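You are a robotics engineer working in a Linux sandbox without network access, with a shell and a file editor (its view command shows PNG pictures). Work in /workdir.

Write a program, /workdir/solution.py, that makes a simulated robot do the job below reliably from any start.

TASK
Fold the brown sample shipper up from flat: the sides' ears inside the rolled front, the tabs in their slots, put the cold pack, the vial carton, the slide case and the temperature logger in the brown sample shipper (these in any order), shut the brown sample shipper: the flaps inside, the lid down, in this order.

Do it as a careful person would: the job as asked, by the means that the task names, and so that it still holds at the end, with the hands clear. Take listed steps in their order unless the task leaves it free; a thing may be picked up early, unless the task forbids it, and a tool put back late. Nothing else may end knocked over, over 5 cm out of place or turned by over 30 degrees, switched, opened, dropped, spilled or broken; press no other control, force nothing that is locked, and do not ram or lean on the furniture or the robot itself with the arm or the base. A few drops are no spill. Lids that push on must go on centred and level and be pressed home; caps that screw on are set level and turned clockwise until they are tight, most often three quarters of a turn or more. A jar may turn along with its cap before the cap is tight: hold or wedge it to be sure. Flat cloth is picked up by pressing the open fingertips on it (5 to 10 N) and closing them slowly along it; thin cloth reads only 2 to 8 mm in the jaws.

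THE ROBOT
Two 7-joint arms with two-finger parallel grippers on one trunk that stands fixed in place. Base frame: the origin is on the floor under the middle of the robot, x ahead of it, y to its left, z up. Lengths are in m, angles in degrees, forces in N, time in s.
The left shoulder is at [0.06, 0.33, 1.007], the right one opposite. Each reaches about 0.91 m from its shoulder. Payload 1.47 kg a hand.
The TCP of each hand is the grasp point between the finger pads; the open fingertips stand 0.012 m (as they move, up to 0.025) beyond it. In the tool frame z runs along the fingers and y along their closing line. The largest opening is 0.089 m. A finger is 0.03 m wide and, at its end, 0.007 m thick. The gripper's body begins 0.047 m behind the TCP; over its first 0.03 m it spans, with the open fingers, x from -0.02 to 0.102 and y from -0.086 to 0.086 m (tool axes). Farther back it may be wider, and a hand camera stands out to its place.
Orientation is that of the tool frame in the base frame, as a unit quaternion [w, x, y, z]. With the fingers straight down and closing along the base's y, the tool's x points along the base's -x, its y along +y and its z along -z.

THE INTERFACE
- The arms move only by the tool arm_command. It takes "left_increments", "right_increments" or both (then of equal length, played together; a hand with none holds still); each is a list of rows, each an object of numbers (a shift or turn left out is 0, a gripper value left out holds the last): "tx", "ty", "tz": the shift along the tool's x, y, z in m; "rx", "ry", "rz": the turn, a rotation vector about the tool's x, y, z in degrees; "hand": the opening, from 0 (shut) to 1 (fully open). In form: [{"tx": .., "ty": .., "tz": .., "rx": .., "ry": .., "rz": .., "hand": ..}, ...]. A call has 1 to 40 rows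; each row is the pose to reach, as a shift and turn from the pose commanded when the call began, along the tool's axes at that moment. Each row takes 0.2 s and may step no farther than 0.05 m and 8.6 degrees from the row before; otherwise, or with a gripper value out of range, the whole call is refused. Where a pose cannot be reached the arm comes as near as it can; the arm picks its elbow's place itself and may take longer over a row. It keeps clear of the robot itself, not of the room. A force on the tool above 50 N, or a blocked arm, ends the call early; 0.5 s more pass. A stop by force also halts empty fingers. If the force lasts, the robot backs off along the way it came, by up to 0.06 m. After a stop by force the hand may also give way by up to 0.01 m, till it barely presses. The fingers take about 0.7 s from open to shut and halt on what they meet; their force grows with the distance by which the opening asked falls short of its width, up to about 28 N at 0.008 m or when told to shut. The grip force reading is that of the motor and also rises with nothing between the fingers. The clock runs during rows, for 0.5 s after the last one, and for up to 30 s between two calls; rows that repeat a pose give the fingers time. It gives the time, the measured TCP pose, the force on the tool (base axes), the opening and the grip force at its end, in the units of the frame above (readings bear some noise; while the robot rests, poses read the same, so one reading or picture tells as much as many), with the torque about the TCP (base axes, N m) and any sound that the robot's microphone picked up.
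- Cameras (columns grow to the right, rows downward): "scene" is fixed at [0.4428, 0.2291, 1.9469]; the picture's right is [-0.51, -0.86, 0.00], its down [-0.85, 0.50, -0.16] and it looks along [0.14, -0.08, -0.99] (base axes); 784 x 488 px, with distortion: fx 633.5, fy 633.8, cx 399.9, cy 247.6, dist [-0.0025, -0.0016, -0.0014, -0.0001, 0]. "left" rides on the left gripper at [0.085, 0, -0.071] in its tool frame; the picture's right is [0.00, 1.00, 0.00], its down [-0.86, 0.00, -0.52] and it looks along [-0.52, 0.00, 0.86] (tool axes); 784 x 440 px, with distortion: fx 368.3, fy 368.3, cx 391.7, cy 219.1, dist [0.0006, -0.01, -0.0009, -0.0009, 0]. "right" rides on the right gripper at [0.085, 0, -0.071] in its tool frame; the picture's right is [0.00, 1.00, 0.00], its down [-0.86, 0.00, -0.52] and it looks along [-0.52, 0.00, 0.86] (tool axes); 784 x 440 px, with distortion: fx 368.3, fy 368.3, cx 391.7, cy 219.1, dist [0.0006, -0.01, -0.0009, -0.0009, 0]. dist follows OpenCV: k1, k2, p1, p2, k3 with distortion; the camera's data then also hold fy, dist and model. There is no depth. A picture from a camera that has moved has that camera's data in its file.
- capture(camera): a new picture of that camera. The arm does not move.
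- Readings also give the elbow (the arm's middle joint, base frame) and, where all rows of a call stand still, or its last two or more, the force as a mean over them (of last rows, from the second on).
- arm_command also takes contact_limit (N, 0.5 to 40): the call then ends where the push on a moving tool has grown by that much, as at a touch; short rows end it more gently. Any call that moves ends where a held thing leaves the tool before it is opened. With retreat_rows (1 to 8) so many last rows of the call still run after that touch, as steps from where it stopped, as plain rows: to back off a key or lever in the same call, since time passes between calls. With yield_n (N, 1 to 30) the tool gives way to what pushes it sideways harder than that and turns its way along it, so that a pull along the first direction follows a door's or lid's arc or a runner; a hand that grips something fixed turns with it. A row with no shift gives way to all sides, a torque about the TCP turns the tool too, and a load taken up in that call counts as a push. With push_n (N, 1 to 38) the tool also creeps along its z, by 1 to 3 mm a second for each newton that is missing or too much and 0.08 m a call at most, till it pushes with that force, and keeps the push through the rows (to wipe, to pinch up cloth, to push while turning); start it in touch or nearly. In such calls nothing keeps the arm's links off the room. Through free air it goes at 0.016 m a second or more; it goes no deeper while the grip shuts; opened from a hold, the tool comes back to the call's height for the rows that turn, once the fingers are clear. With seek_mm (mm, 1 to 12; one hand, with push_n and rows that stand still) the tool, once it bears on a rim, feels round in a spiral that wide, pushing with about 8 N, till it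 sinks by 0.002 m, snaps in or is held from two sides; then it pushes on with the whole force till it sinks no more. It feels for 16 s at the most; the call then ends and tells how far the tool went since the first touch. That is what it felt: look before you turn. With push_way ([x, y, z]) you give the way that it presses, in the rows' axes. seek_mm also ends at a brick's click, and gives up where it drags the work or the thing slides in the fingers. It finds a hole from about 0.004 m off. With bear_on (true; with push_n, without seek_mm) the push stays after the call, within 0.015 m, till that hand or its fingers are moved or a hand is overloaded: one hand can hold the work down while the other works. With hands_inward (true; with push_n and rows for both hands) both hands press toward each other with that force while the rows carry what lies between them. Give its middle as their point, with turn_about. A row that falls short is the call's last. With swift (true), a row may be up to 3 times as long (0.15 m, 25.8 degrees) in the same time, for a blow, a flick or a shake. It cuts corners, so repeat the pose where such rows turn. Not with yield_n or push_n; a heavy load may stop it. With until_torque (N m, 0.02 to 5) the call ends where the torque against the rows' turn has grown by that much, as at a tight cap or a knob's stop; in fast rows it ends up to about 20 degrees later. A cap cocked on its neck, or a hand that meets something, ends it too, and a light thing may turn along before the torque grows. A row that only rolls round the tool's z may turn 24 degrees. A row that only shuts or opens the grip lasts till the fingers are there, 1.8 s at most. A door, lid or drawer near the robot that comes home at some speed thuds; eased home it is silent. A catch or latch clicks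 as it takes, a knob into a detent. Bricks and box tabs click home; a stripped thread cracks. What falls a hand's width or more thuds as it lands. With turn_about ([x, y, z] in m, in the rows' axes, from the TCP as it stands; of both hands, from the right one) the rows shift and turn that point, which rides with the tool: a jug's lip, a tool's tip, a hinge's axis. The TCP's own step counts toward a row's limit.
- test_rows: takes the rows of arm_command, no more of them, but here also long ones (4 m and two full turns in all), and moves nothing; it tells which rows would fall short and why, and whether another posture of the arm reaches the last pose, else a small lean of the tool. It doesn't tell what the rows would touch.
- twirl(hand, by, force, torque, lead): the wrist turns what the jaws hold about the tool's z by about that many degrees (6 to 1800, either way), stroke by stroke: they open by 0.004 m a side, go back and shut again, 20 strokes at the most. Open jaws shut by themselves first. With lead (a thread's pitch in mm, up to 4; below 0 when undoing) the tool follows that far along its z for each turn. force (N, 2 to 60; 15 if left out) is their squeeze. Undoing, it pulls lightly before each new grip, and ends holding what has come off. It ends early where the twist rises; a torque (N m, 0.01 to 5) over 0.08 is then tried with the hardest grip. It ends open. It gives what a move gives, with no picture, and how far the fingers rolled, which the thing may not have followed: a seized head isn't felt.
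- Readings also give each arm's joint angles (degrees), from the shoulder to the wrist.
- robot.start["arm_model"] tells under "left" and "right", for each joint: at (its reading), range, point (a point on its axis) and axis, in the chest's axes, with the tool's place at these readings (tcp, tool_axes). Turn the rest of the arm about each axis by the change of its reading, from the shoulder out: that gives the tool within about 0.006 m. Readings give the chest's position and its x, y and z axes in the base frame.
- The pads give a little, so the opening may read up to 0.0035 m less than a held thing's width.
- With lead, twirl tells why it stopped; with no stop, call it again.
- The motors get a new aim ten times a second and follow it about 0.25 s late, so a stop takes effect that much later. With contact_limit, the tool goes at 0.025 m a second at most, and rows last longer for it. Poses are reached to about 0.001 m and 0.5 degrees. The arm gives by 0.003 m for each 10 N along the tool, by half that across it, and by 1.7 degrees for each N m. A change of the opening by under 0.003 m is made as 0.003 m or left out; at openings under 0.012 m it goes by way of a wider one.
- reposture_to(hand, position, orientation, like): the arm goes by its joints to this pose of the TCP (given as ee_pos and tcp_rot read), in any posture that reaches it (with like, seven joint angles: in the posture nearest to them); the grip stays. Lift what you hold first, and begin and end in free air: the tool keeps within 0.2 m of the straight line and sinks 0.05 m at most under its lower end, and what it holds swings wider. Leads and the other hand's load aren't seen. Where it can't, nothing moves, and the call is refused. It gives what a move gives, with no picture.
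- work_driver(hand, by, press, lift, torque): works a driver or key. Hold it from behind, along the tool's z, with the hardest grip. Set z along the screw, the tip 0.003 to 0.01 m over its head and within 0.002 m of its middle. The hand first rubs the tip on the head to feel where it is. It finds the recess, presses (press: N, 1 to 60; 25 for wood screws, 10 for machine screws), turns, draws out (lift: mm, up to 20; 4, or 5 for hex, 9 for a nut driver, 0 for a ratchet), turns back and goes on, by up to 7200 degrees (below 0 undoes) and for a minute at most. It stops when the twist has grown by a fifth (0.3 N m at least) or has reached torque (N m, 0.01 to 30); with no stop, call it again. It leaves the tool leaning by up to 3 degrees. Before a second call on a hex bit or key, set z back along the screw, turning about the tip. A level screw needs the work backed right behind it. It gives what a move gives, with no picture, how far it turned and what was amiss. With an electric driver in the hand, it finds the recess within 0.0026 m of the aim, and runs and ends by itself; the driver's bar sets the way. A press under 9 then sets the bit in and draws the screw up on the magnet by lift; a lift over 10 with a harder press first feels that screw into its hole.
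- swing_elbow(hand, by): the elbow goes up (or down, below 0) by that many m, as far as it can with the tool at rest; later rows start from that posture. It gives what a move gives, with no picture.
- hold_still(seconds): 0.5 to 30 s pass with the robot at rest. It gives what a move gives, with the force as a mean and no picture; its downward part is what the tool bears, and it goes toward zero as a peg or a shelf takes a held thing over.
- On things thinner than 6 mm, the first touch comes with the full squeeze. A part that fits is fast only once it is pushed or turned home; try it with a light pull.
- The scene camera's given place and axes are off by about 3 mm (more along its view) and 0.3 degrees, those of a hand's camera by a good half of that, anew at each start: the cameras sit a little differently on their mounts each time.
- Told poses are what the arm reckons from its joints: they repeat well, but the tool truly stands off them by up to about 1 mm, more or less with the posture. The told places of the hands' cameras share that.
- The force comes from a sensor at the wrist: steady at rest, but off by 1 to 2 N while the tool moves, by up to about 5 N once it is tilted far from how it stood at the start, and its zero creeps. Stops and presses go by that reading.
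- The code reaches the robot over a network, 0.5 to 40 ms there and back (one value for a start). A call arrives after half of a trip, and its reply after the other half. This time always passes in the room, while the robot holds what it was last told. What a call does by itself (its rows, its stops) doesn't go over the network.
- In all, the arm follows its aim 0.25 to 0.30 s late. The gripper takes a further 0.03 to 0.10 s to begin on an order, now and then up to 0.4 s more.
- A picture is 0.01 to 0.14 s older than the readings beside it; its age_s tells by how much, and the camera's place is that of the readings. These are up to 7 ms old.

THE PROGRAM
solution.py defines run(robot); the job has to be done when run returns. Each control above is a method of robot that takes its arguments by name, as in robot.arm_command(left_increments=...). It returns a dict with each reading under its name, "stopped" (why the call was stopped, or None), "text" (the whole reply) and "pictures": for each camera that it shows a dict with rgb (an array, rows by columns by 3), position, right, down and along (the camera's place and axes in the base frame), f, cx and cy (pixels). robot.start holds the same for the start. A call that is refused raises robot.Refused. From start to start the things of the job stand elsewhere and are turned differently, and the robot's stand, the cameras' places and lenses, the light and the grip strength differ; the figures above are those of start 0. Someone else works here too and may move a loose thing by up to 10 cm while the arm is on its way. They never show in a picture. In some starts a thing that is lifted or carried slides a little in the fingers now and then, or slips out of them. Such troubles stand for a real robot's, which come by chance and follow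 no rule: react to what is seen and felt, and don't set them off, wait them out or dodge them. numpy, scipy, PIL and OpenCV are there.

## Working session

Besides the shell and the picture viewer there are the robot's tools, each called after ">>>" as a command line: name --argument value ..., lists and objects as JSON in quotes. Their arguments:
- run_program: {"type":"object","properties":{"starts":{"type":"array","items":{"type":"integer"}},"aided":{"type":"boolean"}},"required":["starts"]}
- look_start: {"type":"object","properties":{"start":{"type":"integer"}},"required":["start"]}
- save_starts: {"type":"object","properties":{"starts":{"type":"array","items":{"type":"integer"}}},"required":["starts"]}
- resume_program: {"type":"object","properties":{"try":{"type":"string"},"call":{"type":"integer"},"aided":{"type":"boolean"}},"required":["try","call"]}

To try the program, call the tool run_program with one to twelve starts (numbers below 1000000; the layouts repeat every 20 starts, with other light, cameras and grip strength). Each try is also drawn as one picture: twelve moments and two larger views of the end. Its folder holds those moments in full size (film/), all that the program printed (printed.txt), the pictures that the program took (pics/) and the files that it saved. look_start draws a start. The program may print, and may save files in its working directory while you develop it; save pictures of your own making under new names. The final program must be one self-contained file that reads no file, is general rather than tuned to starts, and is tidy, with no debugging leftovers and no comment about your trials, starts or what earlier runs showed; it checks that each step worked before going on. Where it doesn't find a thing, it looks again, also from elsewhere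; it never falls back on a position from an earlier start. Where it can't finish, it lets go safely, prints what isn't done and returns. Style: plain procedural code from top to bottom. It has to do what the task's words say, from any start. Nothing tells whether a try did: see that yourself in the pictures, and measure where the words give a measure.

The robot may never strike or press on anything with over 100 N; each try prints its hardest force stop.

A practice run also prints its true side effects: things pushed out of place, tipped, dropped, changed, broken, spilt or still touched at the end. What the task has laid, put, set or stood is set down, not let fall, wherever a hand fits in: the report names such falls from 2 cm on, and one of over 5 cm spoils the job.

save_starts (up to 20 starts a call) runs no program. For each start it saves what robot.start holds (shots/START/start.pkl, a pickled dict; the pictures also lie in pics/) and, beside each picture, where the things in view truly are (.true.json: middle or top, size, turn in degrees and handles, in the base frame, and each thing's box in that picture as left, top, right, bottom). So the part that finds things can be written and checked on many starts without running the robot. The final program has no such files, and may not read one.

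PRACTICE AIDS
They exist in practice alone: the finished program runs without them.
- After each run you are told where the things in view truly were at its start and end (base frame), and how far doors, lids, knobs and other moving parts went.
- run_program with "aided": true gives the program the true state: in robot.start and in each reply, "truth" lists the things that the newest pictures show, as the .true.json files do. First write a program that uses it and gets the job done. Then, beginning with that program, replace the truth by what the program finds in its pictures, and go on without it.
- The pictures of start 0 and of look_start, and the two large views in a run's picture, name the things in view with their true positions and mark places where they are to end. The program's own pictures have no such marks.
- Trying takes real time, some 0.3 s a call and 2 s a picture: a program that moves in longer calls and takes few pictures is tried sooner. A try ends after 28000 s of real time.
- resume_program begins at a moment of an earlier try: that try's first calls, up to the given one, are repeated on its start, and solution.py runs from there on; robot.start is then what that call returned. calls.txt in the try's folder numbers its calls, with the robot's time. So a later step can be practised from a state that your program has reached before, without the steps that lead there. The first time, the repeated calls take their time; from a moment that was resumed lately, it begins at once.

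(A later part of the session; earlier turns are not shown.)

>>> run_program --starts '[19,0,13,8,7]' --aided true

```text
start 19: the program ran to its end; ended at 156 s after 97 calls; force stops 0; side effects: none; picture: runs/022_start19/film.png
truly, at the start (base frame, m): brown sample shipper middle [0.465, 0.198, 0.851], turned 0.0 degrees; cold pack middle [0.414, -0.04, 0.858], turned -74.0 degrees; brown sample shipper inside top [0.465, 0.2, 0.853], turned 0.0 degrees; vial carton middle [0.506, -0.083, 0.861], turned -88.0 degrees; slide case middle [0.571, -0.143, 0.858], turned -96.0 degrees; temperature logger middle [0.645, -0.132, 0.858], turned -81.0 degrees; brown sample shipper left side middle [0.366, 0.198, 0.851], turned to -0.0 degrees (shut 90.0, open 0.0); brown sample shipper inner wall middle [0.465, 0.033, 0.851], turned to 0.0 degrees (shut 90.0, open 0.0); brown sample shipper left front ear middle [0.366, 0.081, 0.851], turned to -0.0 degrees (shut 90.0, open 0.0); brown sample shipper wall top middle [0.465, 0.058, 0.851], turned to 0.0 degrees (shut 90.0, open 0.0); brown sample shipper left back ear middle [0.366, 0.312, 0.851], turned to 0.0 degrees (shut 90.0, open 0.0); brown sample shipper front wall middle [0.465, 0.084, 0.851], turned to -0.0 degrees (shut 90.0, open 0.0); brown sample shipper back wall middle [0.465, 0.313, 0.851], turned to -0.0 degrees (shut 90.0, open 0.0); brown sample shipper right side middle [0.564, 0.198, 0.851], turned to 0.0 degrees (shut 90.0, open 0.0); brown sample shipper right front ear middle [0.564, 0.082, 0.851], turned to -0.0 degrees (shut 90.0, open 0.0); brown sample shipper left lid wing middle [0.375, 0.424, 0.851], turned to 0.0 degrees (shut 90.0, open 0.0)
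truly, at the end (base frame, m): brown sample shipper middle [0.472, 0.203, 0.851], turned 0.0 degrees; cold pack middle [0.414, -0.04, 0.858], turned -74.0 degrees; brown sample shipper inside top [0.472, 0.205, 0.853], turned 0.0 degrees; vial carton middle [0.506, -0.083, 0.861], turned -88.0 degrees; slide case middle [0.571, -0.143, 0.858], turned -96.0 degrees; temperature logger middle [0.645, -0.132, 0.858], turned -81.0 degrees; brown sample shipper left back ear middle [0.415, 0.299, 0.878], turned to 72.5 degrees (shut 90.0, open 0.0); brown sample shipper right back ear middle [0.531, 0.3, 0.879], turned to 70.4 degrees (shut 90.0, open 0.0); brown sample shipper left side middle [0.391, 0.204, 0.874], turned to 78.5 degrees (shut 90.0, open 0.0); brown sample shipper right side middle [0.553, 0.203, 0.874], turned to 76.9 degrees (shut 90.0, open 0.0); brown sample shipper back wall middle [0.472, 0.317, 0.852], turned to 0.0 degrees (shut 90.0, open 0.0); brown sample shipper right front ear middle [0.527, 0.106, 0.88], turned to 71.6 degrees (shut 90.0, open 0.0); brown sample shipper left front ear middle [0.417, 0.106, 0.879], turned to 71.6 degrees (shut 90.0, open 0.0); brown sample shipper front wall middle [0.471, 0.089, 0.852], turned to 0.0 degrees (shut 90.0, open 0.0); brown sample shipper wall top middle [0.471, 0.063, 0.852], turned to 10.8 degrees (shut 90.0, open 0.0); brown sample shipper inner wall middle [0.471, 0.038, 0.857], turned to 0.5 degrees (shut 90.0, open 0.0)
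truly, parts that move: brown sample shipper left side turns from 90 (shut) to 0 (open) degrees: -0 at the start, -0.1 to 140.5 on the way, 78.5 at the end; brown sample shipper inner wall turns from 90 (shut) to 0 (open) degrees: 0 at the start, 0 to 16.2 on the way, 0.5 at the end; brown sample shipper left front ear turns from 90 (shut) to 0 (open) degrees: -0 at the start, -12.6 to 141.4 on the way, 71.6 at the end; brown sample shipper wall top turns from 90 (shut) to 0 (open) degrees: 0 at the start, 0 to 31.1 on the way, 10.8 at the end; brown sample shipper left back ear turns from 90 (shut) to 0 (open) degrees: 0 at the start, -12.6 to 142.8 on the way, 72.5 at the end; brown sample shipper front wall turns from 90 (shut) to 0 (open) degrees: -0 at the start, -0 to 9.2 on the way, 0 at the end; brown sample shipper back wall turns from 90 (shut) to 0 (open) degrees: -0 at the start, -0 to 0.1 on the way, 0 at the end; brown sample shipper right side turns from 90 (shut) to 0 (open) degrees: 0 at the start, 0 to 140.1 on the way, 76.9 at the end

start 0: the program ran to its end; ended at 90 s after 51 calls; force stops 0; side effects: none; picture: runs/022_start0/film.png
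truly, at the start (base frame, m): brown sample shipper middle [0.583, 0.273, 0.851], turned 0.0 degrees; cold pack middle [0.534, -0.124, 0.858], turned -85.0 degrees; brown sample shipper inside top [0.583, 0.274, 0.853], turned 0.0 degrees; vial carton middle [0.564, -0.013, 0.861], turned 33.0 degrees; slide case middle [0.628, -0.052, 0.858], turned -91.0 degrees; temperature logger middle [0.73, -0.019, 0.858], turned -74.0 degrees; brown sample shipper left front ear middle [0.483, 0.156, 0.851], turned to -0.0 degrees (shut 90.0, open 0.0); brown sample shipper left side middle [0.483, 0.273, 0.851], turned to 0.0 degrees (shut 90.0, open 0.0); thumb nut middle [0.501, -0.403, 0.876], turned -90.0 degrees; brown sample shipper left back ear middle [0.484, 0.387, 0.851], turned to 0.0 degrees (shut 90.0, open 0.0); brown sample shipper front wall middle [0.582, 0.158, 0.851], turned to -0.0 degrees (shut 90.0, open 0.0); brown sample shipper wall top middle [0.582, 0.132, 0.851], turned to 0.0 degrees (shut 90.0, open 0.0); brown sample shipper inner wall middle [0.581, 0.107, 0.851], turned to 0.0 degrees (shut 90.0, open 0.0); purple vial middle [0.501, -0.445, 0.876], turned -90.0 degrees; thumb nut middle [0.585, -0.403, 0.876], turned -90.0 degrees; red vial middle [0.543, -0.445, 0.876], turned -90.0 degrees
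truly, at the end (base frame, m): brown sample shipper middle [0.592, 0.273, 0.851], turned -2.0 degrees; cold pack middle [0.534, -0.124, 0.858], turned -85.0 degrees; brown sample shipper inside top [0.592, 0.275, 0.853], turned -2.0 degrees; vial carton middle [0.564, -0.013, 0.861], turned 33.0 degrees; slide case middle [0.628, -0.052, 0.858], turned -91.0 degrees; temperature logger middle [0.73, -0.019, 0.858], turned -74.0 degrees; brown sample shipper wall top middle [0.587, 0.133, 0.852], turned to -0.0 degrees (shut 90.0, open 0.0); brown sample shipper inner wall middle [0.586, 0.108, 0.852], turned to -0.0 degrees (shut 90.0, open 0.0); brown sample shipper front wall middle [0.588, 0.159, 0.852], turned to 0.5 degrees (shut 90.0, open 0.0); brown sample shipper right front ear middle [0.687, 0.153, 0.852], turned to 0.8 degrees (shut 90.0, open 0.0); brown sample shipper back wall middle [0.596, 0.388, 0.852], turned to 0.0 degrees (shut 90.0, open 0.0); used pipette tip middle [0.719, 0.143, 0.853], turned -163.0 degrees; brown sample shipper left front ear middle [0.489, 0.16, 0.854], turned to 0.0 degrees (shut 90.0, open 0.0); brown sample shipper lid middle [0.6, 0.496, 0.852], turned to -0.0 degrees (shut 90.0, open 0.0); sample pot cap middle [0.769, 0.054, 0.901], turned -90.0 degrees; brown sample shipper left back ear middle [0.497, 0.39, 0.854], turned to 0.1 degrees (shut 90.0, open 0.0)
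truly, parts that move: brown sample shipper left front ear turns from 90 (shut) to 0 (open) degrees: -0 at the start, -0 to -0 on the way, 0 at the end; brown sample shipper left side turns from 90 (shut) to 0 (open) degrees: 0 at the start, 0 to 6.9 on the way, 6.9 at the end; brown sample shipper left back ear turns from 90 (shut) to 0 (open) degrees: 0 at the start, 0 to 0.1 on the way, 0.1 at the end; brown sample shipper front wall turns from 90 (shut) to 0 (open) degrees: -0 at the start, -0 to 0.6 on the way, 0.5 at the end; brown sample shipper wall top turns from 90 (shut) to 0 (open) degrees: 0 at the start, 0 to 0 on the way, -0 at the end; brown sample shipper inner wall turns from 90 (shut) to 0 (open) degrees: 0 at the start, 0 to 0 on the way, -0 at the end; brown sample shipper back wall turns from 90 (shut) to 0 (open) degrees: -0 at the start, -0 to 0.1 on the way, 0 at the end; brown sample shipper left lid wing turns from 90 (shut) to 0 (open) degrees: 0 at the start, 0 to 0 on the way, -0 at the end
FAIL the right hand cannot reach

start 13: the program ran to its end; ended at 155 s after 97 calls; force stops 0; side effects: none; picture: runs/022_start13/film.png
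truly, at the start (base frame, m): brown sample shipper middle [0.384, 0.196, 0.851], turned -15.0 degrees; cold pack middle [0.33, -0.074, 0.858], turned -94.0 degrees; brown sample shipper inside top [0.384, 0.197, 0.853], turned -15.0 degrees; vial carton middle [0.413, -0.09, 0.861], turned 83.0 degrees; slide case middle [0.478, -0.104, 0.858], turned -74.0 degrees; temperature logger middle [0.54, -0.138, 0.858], turned -92.0 degrees; brown sample shipper right side middle [0.48, 0.169, 0.851], turned to 0.0 degrees (shut 90.0, open 0.0); brown sample shipper back wall middle [0.414, 0.306, 0.851], turned to -0.0 degrees (shut 90.0, open 0.0); brown sample shipper right back ear middle [0.509, 0.279, 0.851], turned to 0.0 degrees (shut 90.0, open 0.0); brown sample shipper front wall middle [0.354, 0.085, 0.851], turned to -0.0 degrees (shut 90.0, open 0.0); brown sample shipper left side middle [0.288, 0.222, 0.851], turned to 0.0 degrees (shut 90.0, open 0.0); brown sample shipper right front ear middle [0.449, 0.057, 0.851], turned to -0.0 degrees (shut 90.0, open 0.0); brown sample shipper wall top middle [0.347, 0.06, 0.851], turned to 0.0 degrees (shut 90.0, open 0.0); glass vial middle [0.67, 0.186, 0.943], turned -99.0 degrees; glass vial middle [0.67, 0.202, 0.943], turned -86.0 degrees; glass vial middle [0.67, 0.17, 0.943], turned -62.0 degrees
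truly, at the end (base frame, m): brown sample shipper middle [0.389, 0.198, 0.851], turned -16.0 degrees; cold pack middle [0.33, -0.074, 0.858], turned -94.0 degrees; brown sample shipper inside top [0.389, 0.199, 0.853], turned -16.0 degrees; vial carton middle [0.413, -0.09, 0.861], turned 83.0 degrees; slide case middle [0.478, -0.104, 0.858], turned -74.0 degrees; temperature logger middle [0.54, -0.138, 0.858], turned -92.0 degrees; brown sample shipper left back ear middle [0.36, 0.306, 0.878], turned to 70.7 degrees (shut 90.0, open 0.0); brown sample shipper left side middle [0.31, 0.22, 0.874], turned to 77.8 degrees (shut 90.0, open 0.0); brown sample shipper back wall middle [0.42, 0.307, 0.852], turned to 0.1 degrees (shut 90.0, open 0.0); brown sample shipper left front ear middle [0.309, 0.119, 0.879], turned to 70.4 degrees (shut 90.0, open 0.0); brown sample shipper right side middle [0.484, 0.17, 0.854], turned to 7.5 degrees (shut 90.0, open 0.0); brown sample shipper front wall middle [0.357, 0.088, 0.852], turned to 0.0 degrees (shut 90.0, open 0.0); brown sample shipper wall top middle [0.35, 0.063, 0.852], turned to 8.6 degrees (shut 90.0, open 0.0); brown sample shipper right back ear middle [0.515, 0.28, 0.854], turned to 0.1 degrees (shut 90.0, open 0.0); brown sample shipper inner wall middle [0.343, 0.039, 0.856], turned to 0.9 degrees (shut 90.0, open 0.0); brown sample shipper right front ear middle [0.451, 0.058, 0.854], turned to -0.0 degrees (shut 90.0, open 0.0)
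truly, parts that move: brown sample shipper right side turns from 90 (shut) to 0 (open) degrees: 0 at the start, 0 to 7.5 on the way, 7.5 at the end; brown sample shipper back wall turns from 90 (shut) to 0 (open) degrees: -0 at the start, -0 to 0.1 on the way, 0.1 at the end; brown sample shipper right back ear turns from 90 (shut) to 0 (open) degrees: 0 at the start, 0 to 0.1 on the way, 0.1 at the end; brown sample shipper front wall turns from 90 (shut) to 0 (open) degrees: -0 at the start, -0 to 9.2 on the way, 0 at the end; brown sample shipper left side turns from 90 (shut) to 0 (open) degrees: 0 at the start, 0 to 139.4 on the way, 77.8 at the end; brown sample shipper right front ear turns from 90 (shut) to 0 (open) degrees: -0 at the start, -0 to -0 on the way, -0 at the end; brown sample shipper wall top turns from 90 (shut) to 0 (open) degrees: 0 at the start, 0 to 30.8 on the way, 8.6 at the end; brown sample shipper left back ear turns from 90 (shut) to 0 (open) degrees: 0 at the start, -10.4 to 141 on the way, 70.7 at the end

start 8: the program ran to its end; ended at 150 s after 95 calls; force stops 0; side effects: none; picture: runs/022_start8/film.png
truly, at the start (base frame, m): brown sample shipper middle [0.405, 0.064, 0.851], turned -29.0 degrees; cold pack middle [0.331, -0.214, 0.858], turned -138.0 degrees; brown sample shipper inside top [0.406, 0.065, 0.853], turned -29.0 degrees; vial carton middle [0.414, -0.199, 0.861], turned -83.0 degrees; slide case middle [0.469, -0.238, 0.858], turned 87.0 degrees; temperature logger middle [0.551, -0.178, 0.858], turned 162.0 degrees; brown sample shipper right front ear middle [0.436, -0.086, 0.851], turned to -0.0 degrees (shut 90.0, open 0.0); brown sample shipper inner wall middle [0.326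, -0.081, 0.851], turned to 0.0 degrees (shut 90.0, open 0.0); sample pot cap middle [0.619, -0.146, 0.901], turned -90.0 degrees; brown sample shipper wall top middle [0.338, -0.059, 0.851], turned to 0.0 degrees (shut 90.0, open 0.0); brown sample shipper left side middle [0.318, 0.112, 0.851], turned to 0.0 degrees (shut 90.0, open 0.0); brown sample shipper front wall middle [0.351, -0.036, 0.851], turned to -0.0 degrees (shut 90.0, open 0.0); brown sample shipper back wall middle [0.46, 0.164, 0.851], turned to -0.0 degrees (shut 90.0, open 0.0); sample pot middle [0.619, -0.146, 0.877], turned -90.0 degrees; brown sample shipper left back ear middle [0.373, 0.211, 0.851], turned to 0.0 degrees (shut 90.0, open 0.0); brown sample shipper right side middle [0.492, 0.016, 0.851], turned to 0.0 degrees (shut 90.0, open 0.0)
truly, at the end (base frame, m): brown sample shipper middle [0.408, 0.069, 0.851], turned -29.0 degrees; cold pack middle [0.331, -0.214, 0.858], turned -138.0 degrees; brown sample shipper inside top [0.409, 0.07, 0.853], turned -29.0 degrees; vial carton middle [0.414, -0.199, 0.861], turned -83.0 degrees; slide case middle [0.469, -0.238, 0.858], turned 87.0 degrees; temperature logger middle [0.551, -0.178, 0.858], turned 162.0 degrees; brown sample shipper left back ear middle [0.406, 0.181, 0.878], turned to 70.8 degrees (shut 90.0, open 0.0); brown sample shipper right back ear middle [0.507, 0.124, 0.879], turned to 70.4 degrees (shut 90.0, open 0.0); brown sample shipper left side middle [0.338, 0.108, 0.874], turned to 78.7 degrees (shut 90.0, open 0.0); brown sample shipper right side middle [0.479, 0.028, 0.874], turned to 76.5 degrees (shut 90.0, open 0.0); brown sample shipper back wall middle [0.464, 0.168, 0.851], turned to -0.0 degrees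 (shut 90.0, open 0.0); brown sample shipper right front ear middle [0.409, -0.044, 0.88], turned to 70.2 degrees (shut 90.0, open 0.0); brown sample shipper left front ear middle [0.313, 0.01, 0.879], turned to 71.2 degrees (shut 90.0, open 0.0); brown sample shipper front wall middle [0.352, -0.031, 0.852], turned to 0.0 degrees (shut 90.0, open 0.0); brown sample shipper wall top middle [0.339, -0.053, 0.852], turned to 10.3 degrees (shut 90.0, open 0.0); brown sample shipper inner wall middle [0.327, -0.075, 0.857], turned to 1.4 degrees (shut 90.0, open 0.0)
truly, parts that move: brown sample shipper right front ear turns from 90 (shut) to 0 (open) degrees: -0 at the start, -6.1 to 140.3 on the way, 70.2 at the end; brown sample shipper inner wall turns from 90 (shut) to 0 (open) degrees: 0 at the start, 0 to 11.3 on the way, 1.4 at the end; brown sample shipper wall top turns from 90 (shut) to 0 (open) degrees: 0 at the start, 0 to 25.1 on the way, 10.3 at the end; brown sample shipper left side turns from 90 (shut) to 0 (open) degrees: 0 at the start, 0 to 140.5 on the way, 78.7 at the end; brown sample shipper front wall turns from 90 (shut) to 0 (open) degrees: -0 at the start, -0 to 7.2 on the way, 0 at the end; brown sample shipper back wall turns from 90 (shut) to 0 (open) degrees: -0 at the start, -0 to 0.2 on the way, -0 at the end; brown sample shipper left back ear turns from 90 (shut) to 0 (open) degrees: 0 at the start, -12.7 to 141.5 on the way, 70.8 at the end; brown sample shipper right side turns from 90 (shut) to 0 (open) degrees: 0 at the start, 0 to 137.4 on the way, 76.5 at the end

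start 7: the program ran to its end; ended at 155 s after 97 calls; force stops 0; side effects: none; picture: runs/022_start7/film.png
truly, at the start (base frame, m): brown sample shipper middle [0.453, 0.109, 0.851], turned 25.0 degrees; cold pack middle [0.374, -0.125, 0.858], turned -165.0 degrees; brown sample shipper inside top [0.452, 0.111, 0.853], turned 25.0 degrees; vial carton middle [0.457, -0.158, 0.861], turned -82.0 degrees; slide case middle [0.521, -0.19, 0.858], turned -106.0 degrees; temperature logger middle [0.634, -0.134, 0.858], turned 51.0 degrees; brown sample shipper left back ear middle [0.315, 0.171, 0.851], turned to 0.0 degrees (shut 90.0, open 0.0); brown sample shipper back wall middle [0.405, 0.213, 0.851], turned to -0.0 degrees (shut 90.0, open 0.0); brown sample shipper left side middle [0.362, 0.068, 0.851], turned to 0.0 degrees (shut 90.0, open 0.0); brown sample shipper left lid wing middle [0.277, 0.277, 0.851], turned to 0.0 degrees (shut 90.0, open 0.0); brown sample shipper lid middle [0.36, 0.312, 0.851], turned to -0.0 degrees (shut 90.0, open 0.0); brown sample shipper right back ear middle [0.495, 0.253, 0.851], turned to 0.0 degrees (shut 90.0, open 0.0); brown sample shipper right side middle [0.543, 0.15, 0.851], turned to 0.0 degrees (shut 90.0, open 0.0); brown sample shipper left front ear middle [0.411, -0.038, 0.851], turned to -0.0 degrees (shut 90.0, open 0.0); brown sample shipper front wall middle [0.5, 0.005, 0.851], turned to -0.0 degrees (shut 90.0, open 0.0); brown sample shipper right lid wing middle [0.44, 0.352, 0.851], turned to 0.0 degrees (shut 90.0, open 0.0)
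truly, at the end (base frame, m): brown sample shipper middle [0.455, 0.109, 0.851], turned 25.0 degrees; cold pack middle [0.374, -0.125, 0.858], turned -165.0 degrees; brown sample shipper inside top [0.454, 0.111, 0.853], turned 25.0 degrees; vial carton middle [0.457, -0.158, 0.861], turned -82.0 degrees; slide case middle [0.521, -0.19, 0.858], turned -106.0 degrees; temperature logger middle [0.634, -0.134, 0.858], turned 51.0 degrees; brown sample shipper left back ear middle [0.363, 0.173, 0.878], turned to 70.2 degrees (shut 90.0, open 0.0); brown sample shipper right back ear middle [0.468, 0.22, 0.879], turned to 73.2 degrees (shut 90.0, open 0.0); brown sample shipper left side middle [0.381, 0.076, 0.874], turned to 78.6 degrees (shut 90.0, open 0.0); brown sample shipper right side middle [0.529, 0.143, 0.874], turned to 76.5 degrees (shut 90.0, open 0.0); brown sample shipper back wall middle [0.408, 0.213, 0.852], turned to 0.0 degrees (shut 90.0, open 0.0); brown sample shipper right front ear middle [0.546, 0.044, 0.88], turned to 71.4 degrees (shut 90.0, open 0.0); brown sample shipper left front ear middle [0.446, -0.002, 0.879], turned to 71.6 degrees (shut 90.0, open 0.0); brown sample shipper front wall middle [0.502, 0.005, 0.852], turned to 0.1 degrees (shut 90.0, open 0.0); brown sample shipper wall top middle [0.513, -0.018, 0.852], turned to 9.0 degrees (shut 90.0, open 0.0); brown sample shipper inner wall middle [0.524, -0.041, 0.856], turned to -1.5 degrees (shut 90.0, open 0.0)
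truly, parts that move: brown sample shipper left back ear turns from 90 (shut) to 0 (open) degrees: 0 at the start, -13.2 to 140.3 on the way, 70.2 at the end; brown sample shipper back wall turns from 90 (shut) to 0 (open) degrees: -0 at the start, -0 to 0.2 on the way, 0 at the end; brown sample shipper left side turns from 90 (shut) to 0 (open) degrees: 0 at the start, 0 to 140.8 on the way, 78.6 at the end; brown sample shipper left lid wing turns from 90 (shut) to 0 (open) degrees: 0 at the start, 0 to 0 on the way, -0 at the end; brown sample shipper lid turns from 90 (shut) to 0 (open) degrees: -0 at the start, -0.1 to -0 on the way, -0.1 at the end; brown sample shipper right back ear turns from 90 (shut) to 0 (open) degrees: 0 at the start, -8.7 to 139.3 on the way, 73.2 at the end; brown sample shipper right side turns from 90 (shut) to 0 (open) degrees: 0 at the start, 0 to 138.7 on the way, 76.5 at the end; brown sample shipper left front ear turns from 90 (shut) to 0 (open) degrees: -0 at the start, -13.3 to 141.7 on the way, 71.6 at the end
```

```bash
cd /workdir; ls runs | tail -5; cat runs/*22_start19/log.txt | cut -c1-170
```

```text
022_start0
022_start13
022_start19
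022_start7
022_start8
   EXTRA 6.6 {'stopped in row 1 (right hand)': "the force on the tool changed by as much as was asked; the commanded pose now lies on the row's line, as far along as the 
  9.3 hold L [-0.3 -0.3  0.3] R [-2.7 -1.3 24.3]  | d [0. 0. 1.] 0.0 0
 13.1 push 44.49774516401675 -1.6776511391819895 L [-4.   1.4  0.2] R [ 6.8  3.9 20.7]  | d [0. 0. 1.] 0.0 0
 14.1 push 44.496362254284975 -1.79532995836405 L [-15.2   0.4   6.1] R [ 9.4  5.1 19.8]  | d [0. 0. 1.] 0.0 0
 14.9 push 44.44617851165856 -1.8244850335405545 L [-17.8   0.4   7.1] R [ 9.5  5.2 19.8]  | d [0. 0. 1.] 0.0 0
 16.1 lift 17.31772377772552 L [-14.8  -1.1   0.2] R [ 9.4  4.8 20. ] LS=25 | d [1. 0. 1.] 0.0 0
 19.2 free L [-0.1 -0.4  0.2] R [ 7.4  2.9 21.4] LS=8 | d [0. 0. 1.] 0.0 0
 20.6 in L [-8.8 -0.2  2.3] R [ 7.7  3.  21.1] LS=6 | d [0. 0. 1.] 0.0 0
 22.0 45 L [-9.1 -0.3  0.7] R [ 7.5  2.8 21.1] LS=41 | d [0. 0. 1.] 0.0 0
 24.6 max -25.79797761995809 25.051824292689503 L [-8.9  0.2  7.5] R [ 7.5  2.9 21.2] LS=139 LFe=-7 LBe=-7 | d [0. 0. 1.] 0.0 0
 31.7 rest L [ 0.3 -0.3  0. ] R [ 7.   2.6 21.4] LS=82 | d [0. 0. 1.] 0.0 0
 36.0 ear L [0.3 0.2 0.2] R [ 6.5  1.8 21.8] LS=78 LBe=143 | d [0. 0. 1.] 0.0 0
   EXTRA 47.8 {'stopped in row 1 (right hand)': "the force on the tool changed by as much as was asked; the commanded pose now lies on the row's line, as far along as the
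 50.4 hold L [ 0.1 -0.5  0.1] R [-1.4 -3.2 23.5] LS=77 LBe=73 | d [-0.  1.  1.] 0.0 0
 54.3 push 45.046053328633505 -0.3071364784831303 L [10.6 -0.8  0.1] R [-10.4  -8.1  27. ] LS=77 LBe=73 | d [0. 0. 1.] 0.0 0
 55.3 push 44.940096901279034 1.417382602025782 L [15.7 -0.5 -0.8] R [-11.5  -8.7  27.5] LS=77 RS=2 LBe=73 | d [0. 0. 1.] 0.0 0
 56.1 push 44.68663564518177 2.08852991951062 L [17.6 -0.5 -0.7] R [-12.3  -8.   27.6] LS=77 RS=3 LBe=73 | d [0. 0. 1.] 0.0 0
 57.3 lift 23.775389410850153 L [13.5 -0.3  2.1] R [-12.   -6.9  27.1] LS=77 RS=32 LBe=73 | d [-1.  1.  1.] 1.0 0
 60.5 free L [-0.2  0.7  1.4] R [-6.6 -2.  23.8] LS=77 RS=13 LBe=72 | d [3. 2. 1.] 1.0 0
 61.8 in L [13.7 -1.   2.3] R [-6.7 -2.1 24.1] LS=77 RS=18 LBe=72 | d [3. 2. 1.] 1.0 0
 63.2 45 L [ 6.2 -1.   0.1] R [-6.7 -2.1 23.8] LS=77 RS=51 LBe=72 | d [2. 2. 1.] 1.0 0
 65.8 max -24.57608266360308 26.833609682535894 L [ 9.5 -0.6  4.3] R [-6.7 -2.2 24. ] LS=77 RS=138 RFe=-5 LBe=72 RBe=-5 | d [2. 2. 1.] 1.0 0
 73.1 rest L [ 0.1 -0.6  0. ] R [-6.6 -2.  24. ] LS=77 RS=81 LBe=72 | d [2. 2. 1.] 1.0 0
 77.2 ear L [-0.4  0.4  0.2] R [-5.9 -1.2 23.3] LS=77 RS=80 LBe=72 RBe=140 | d [1. 0. 1.] 0.0 0
   EXTRA 92.3 {'stopped in row 1 (left hand)': "the force on the tool changed by as much as was asked; the commanded pose now lies on the row's line, as far along as the 
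 94.1 hold L [-6.9 -1.6 20.5] R [ 0.4 -0.4 -0.1] LS=77 RS=78 LBe=72 RBe=70 | d [3. 0. 1.] 0.0 0
 98.6 ear L [-5.8 -1.5 20.4] R [ 0.  -0.5  0.3] LS=77 RS=77 RFe=143 LBe=72 RBe=70 | d [0. 0. 1.] 0.0 0
108.5 ear L [-4.2 -1.3 19.7] R [ 0.8 -0.4  0. ] LS=80 RS=77 LFe=141 RFe=72 LBe=72 RBe=70 | d [1. 1. 1.] 0.0 0
113.2 push L [-3.2  0.6 18.7] R [-1.4 -9.2  5.6] LS=78 RS=77 LFe=72 RFe=72 LBe=72 RBe=70 | d [1. 1. 1.] 0.0 0
114.2 curl 6 4 L [-3.6  1.6 18.6] R [ 1.4 -7.1  0. ] LS=78 RS=77 LFe=72 RFe=72 LBe=72 RBe=70 FW=4 WT=3 IW=2 | d [1. 2. 1.] 0.0 0
115.2 curl 12 12 L [-3.4  2.4 18.2] R [ 2.2 -7.3  1.6] LS=78 RS=77 LFe=72 RFe=72 LBe=72 RBe=70 FW=9 WT=11 IW=10 | d [1. 2. 1.] 0.0 0
116.2 curl 16 28 L [-3.4  2.6 18.6] R [ 0.9 -5.5  2.5] LS=78 RS=77 LFe=72 RFe=72 LBe=72 RBe=70 FW=6 WT=31 IW=16 | d [1. 2. 1.] 0.0 0
117.9 curl 20 45 L [-3.8  2.4 19.1] R [0.6 0.  0.3] LS=78 RS=77 LFe=72 RFe=72 LBe=72 RBe=70 WT=11 | d [1. 2. 1.] 0.0 0
118.9 curl 25 62 L [-3.   2.1 18.6] R [0.1 0.1 0.1] LS=78 RS=77 LFe=72 RFe=72 LBe=72 RBe=70 WT=11 | d [1. 2. 1.] 0.0 0
119.9 curl 30 76 L [-3.1  2.2 18.6] R [ 0.5 -0.1 -0.1] LS=78 RS=77 LFe=72 RFe=72 LBe=72 RBe=70 WT=11 | d [1. 2. 1.] 0.0 0
120.9 curl 35 88 L [-3.2  1.9 18.8] R [0.2 0.4 0. ] LS=78 RS=77 LFe=72 RFe=72 LBe=72 RBe=70 WT=11 | d [1. 2. 1.] 0.0 0
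124.8 free L [-3.4  2.5 17.8] R [0.1 0.3 0.2] LS=78 RS=77 LFe=72 RFe=72 LBe=72 RBe=70 WT=11 | d [1. 2. 1.] 0.0 0
129.7 B -160 38 L [-2.8  1.9 18.2] R [ 0.5 -0.1  0.1] LS=78 RS=77 LFe=72 RFe=72 LBe=72 RBe=70 WT=11 | d [0. 0. 1.] 0.0 0
131.1 B -135 50 L [-2.5  1.7 18.4] R [ 0.6 -0.4  0. ] LS=78 RS=77 LFe=72 RFe=72 LBe=72 RBe=70 WT=11 | d [0. 0. 1.] 0.0 0
132.1 B -115 58 L [-2.8  1.9 18.4] R [-0.1 -0.3  0.1] LS=78 RS=77 LFe=72 RFe=72 LBe=72 RBe=70 WT=11 | d [0. 0. 1.] 0.0 0
133.1 B -100 62 L [-2.8  1.8 18.4] R [ 0.2 -0.1 -0.4] LS=78 RS=77 LFe=72 RFe=72 LBe=72 RBe=70 WT=11 | d [0. 0. 1.] 0.0 0
134.1 B -85 62 L [-2.7  1.8 18.3] R [-0.1 -0.2  0. ] LS=78 RS=77 LFe=72 RFe=72 LBe=72 RBe=70 WT=11 | d [0. 0. 1.] 0.0 0
135.1 B -74 58 L [-2.9  1.9 18.8] R [ 0.4 -0.1  0.2] LS=78 RS=77 LFe=72 RFe=72 LBe=72 RBe=70 WT=11 | d [0. 0. 1.] 0.0 0
136.0 B -65 53 L [-2.7  2.  18.3] R [ 0.2 -0.4  0.4] LS=78 RS=77 LFe=72 RFe=72 LBe=72 RBe=70 WT=11 | d [0. 0. 1.] 0.0 0
137.0 B -58 47 L [-2.7  1.6 18.7] R [ 0.1 -0.1  0. ] LS=78 RS=77 LFe=72 RFe=72 LBe=72 RBe=70 WT=11 | d [0. 0. 1.] 0.0 0
138.0 C 29 L [-2.5  1.4 18.5] R [ 0.5  0.3 -0.1] LS=78 RS=77 LFe=72 RFe=72 LBe=72 RBe=70 WT=11 | d [0. 0. 1.] 0.0 0
139.2 C 26 L [-2.6  1.9 18.3] R [ 0.  -0.1  0. ] LS=78 RS=77 LFe=72 RFe=72 LBe=72 RBe=70 WT=11 | d [0. 0. 1.] 0.0 0
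140.5 C 20 L [-2.8  1.6 19. ] R [ 0.5 -0.2  0. ] LS=78 RS=77 LFe=72 RFe=72 LBe=72 RBe=70 WT=11 | d [0. 0. 1.] 0.0 0
141.8 g 32 32.0 0.0 L [-2.3  1.9 18.2] R [0.3 0.2 0.2] LS=78 RS=77 LFe=72 RFe=72 LBe=72 RBe=70 WT=11 | d [0. 0. 1.] 0.0 0
143.0 g 24 24.0 0.1 L [-2.3  1.9 18.2] R [0.4 0.3 0. ] LS=78 RS=77 LFe=72 RFe=72 LBe=72 RBe=70 WT=11 | d [0. 0. 1.] 0.0 0
144.2 g 18 17.9 0.0 L [-2.1  1.9 18. ] R [0.6 0.  0.5] LS=78 RS=77 LFe=72 RFe=72 LBe=72 RBe=70 WT=11 | d [0. 0. 1.] 0.0 0
145.3 g 13 12.8 0.1 L [-2.5  1.6 18.1] R [ 0.1 -0.1 -0.2] LS=78 RS=77 LFe=72 RFe=72 LBe=72 RBe=70 WT=11 | d [0. 0. 1.] 0.0 0
146.5 g 9 9.9 0.0 L [-2.4  1.8 18.1] R [ 0.5  0.  -0.1] LS=78 RS=77 LFe=72 RFe=72 LBe=72 RBe=70 WT=11 | d [0. 0. 1.] 0.0 0
147.7 g 0 0.0 20.9 L [-2.3  1.8 18.2] R [0.4 0.  0.1] LS=78 RS=77 LFe=72 RFe=72 LBe=72 RBe=70 WT=11 | d [0. 0. 1.] 0.0 0
149.3 open L [-2.2  1.6 18.1] R [ 0.4  0.2 -0.3] LS=78 RS=77 LFe=72 RFe=72 LBe=72 RBe=70 WT=11 | d [0. 0. 1.] 0.0 0
150.5 up L [-1.6  1.6 17.2] R [ 0.7 -0.1 -0.2] LS=78 RS=77 LFe=72 RFe=72 LBe=72 RBe=70 WT=11 | d [0. 0. 1.] 0.0 0
156.0 free L [-0.8  0.2  1. ] R [ 0.5  0.  -0.3] LS=78 RS=77 LFe=72 RFe=72 LBe=72 RBe=70 WT=11 | d [0. 0. 1.] 0.0 0
156.0 end L [-0.8  0.2  1. ] R [ 0.5  0.  -0.3] LS=78? RS=77? LFe=72? RFe=72? LBe=72? RBe=70? WT=11? | d [0. 0. 1.] 0.0 0
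```

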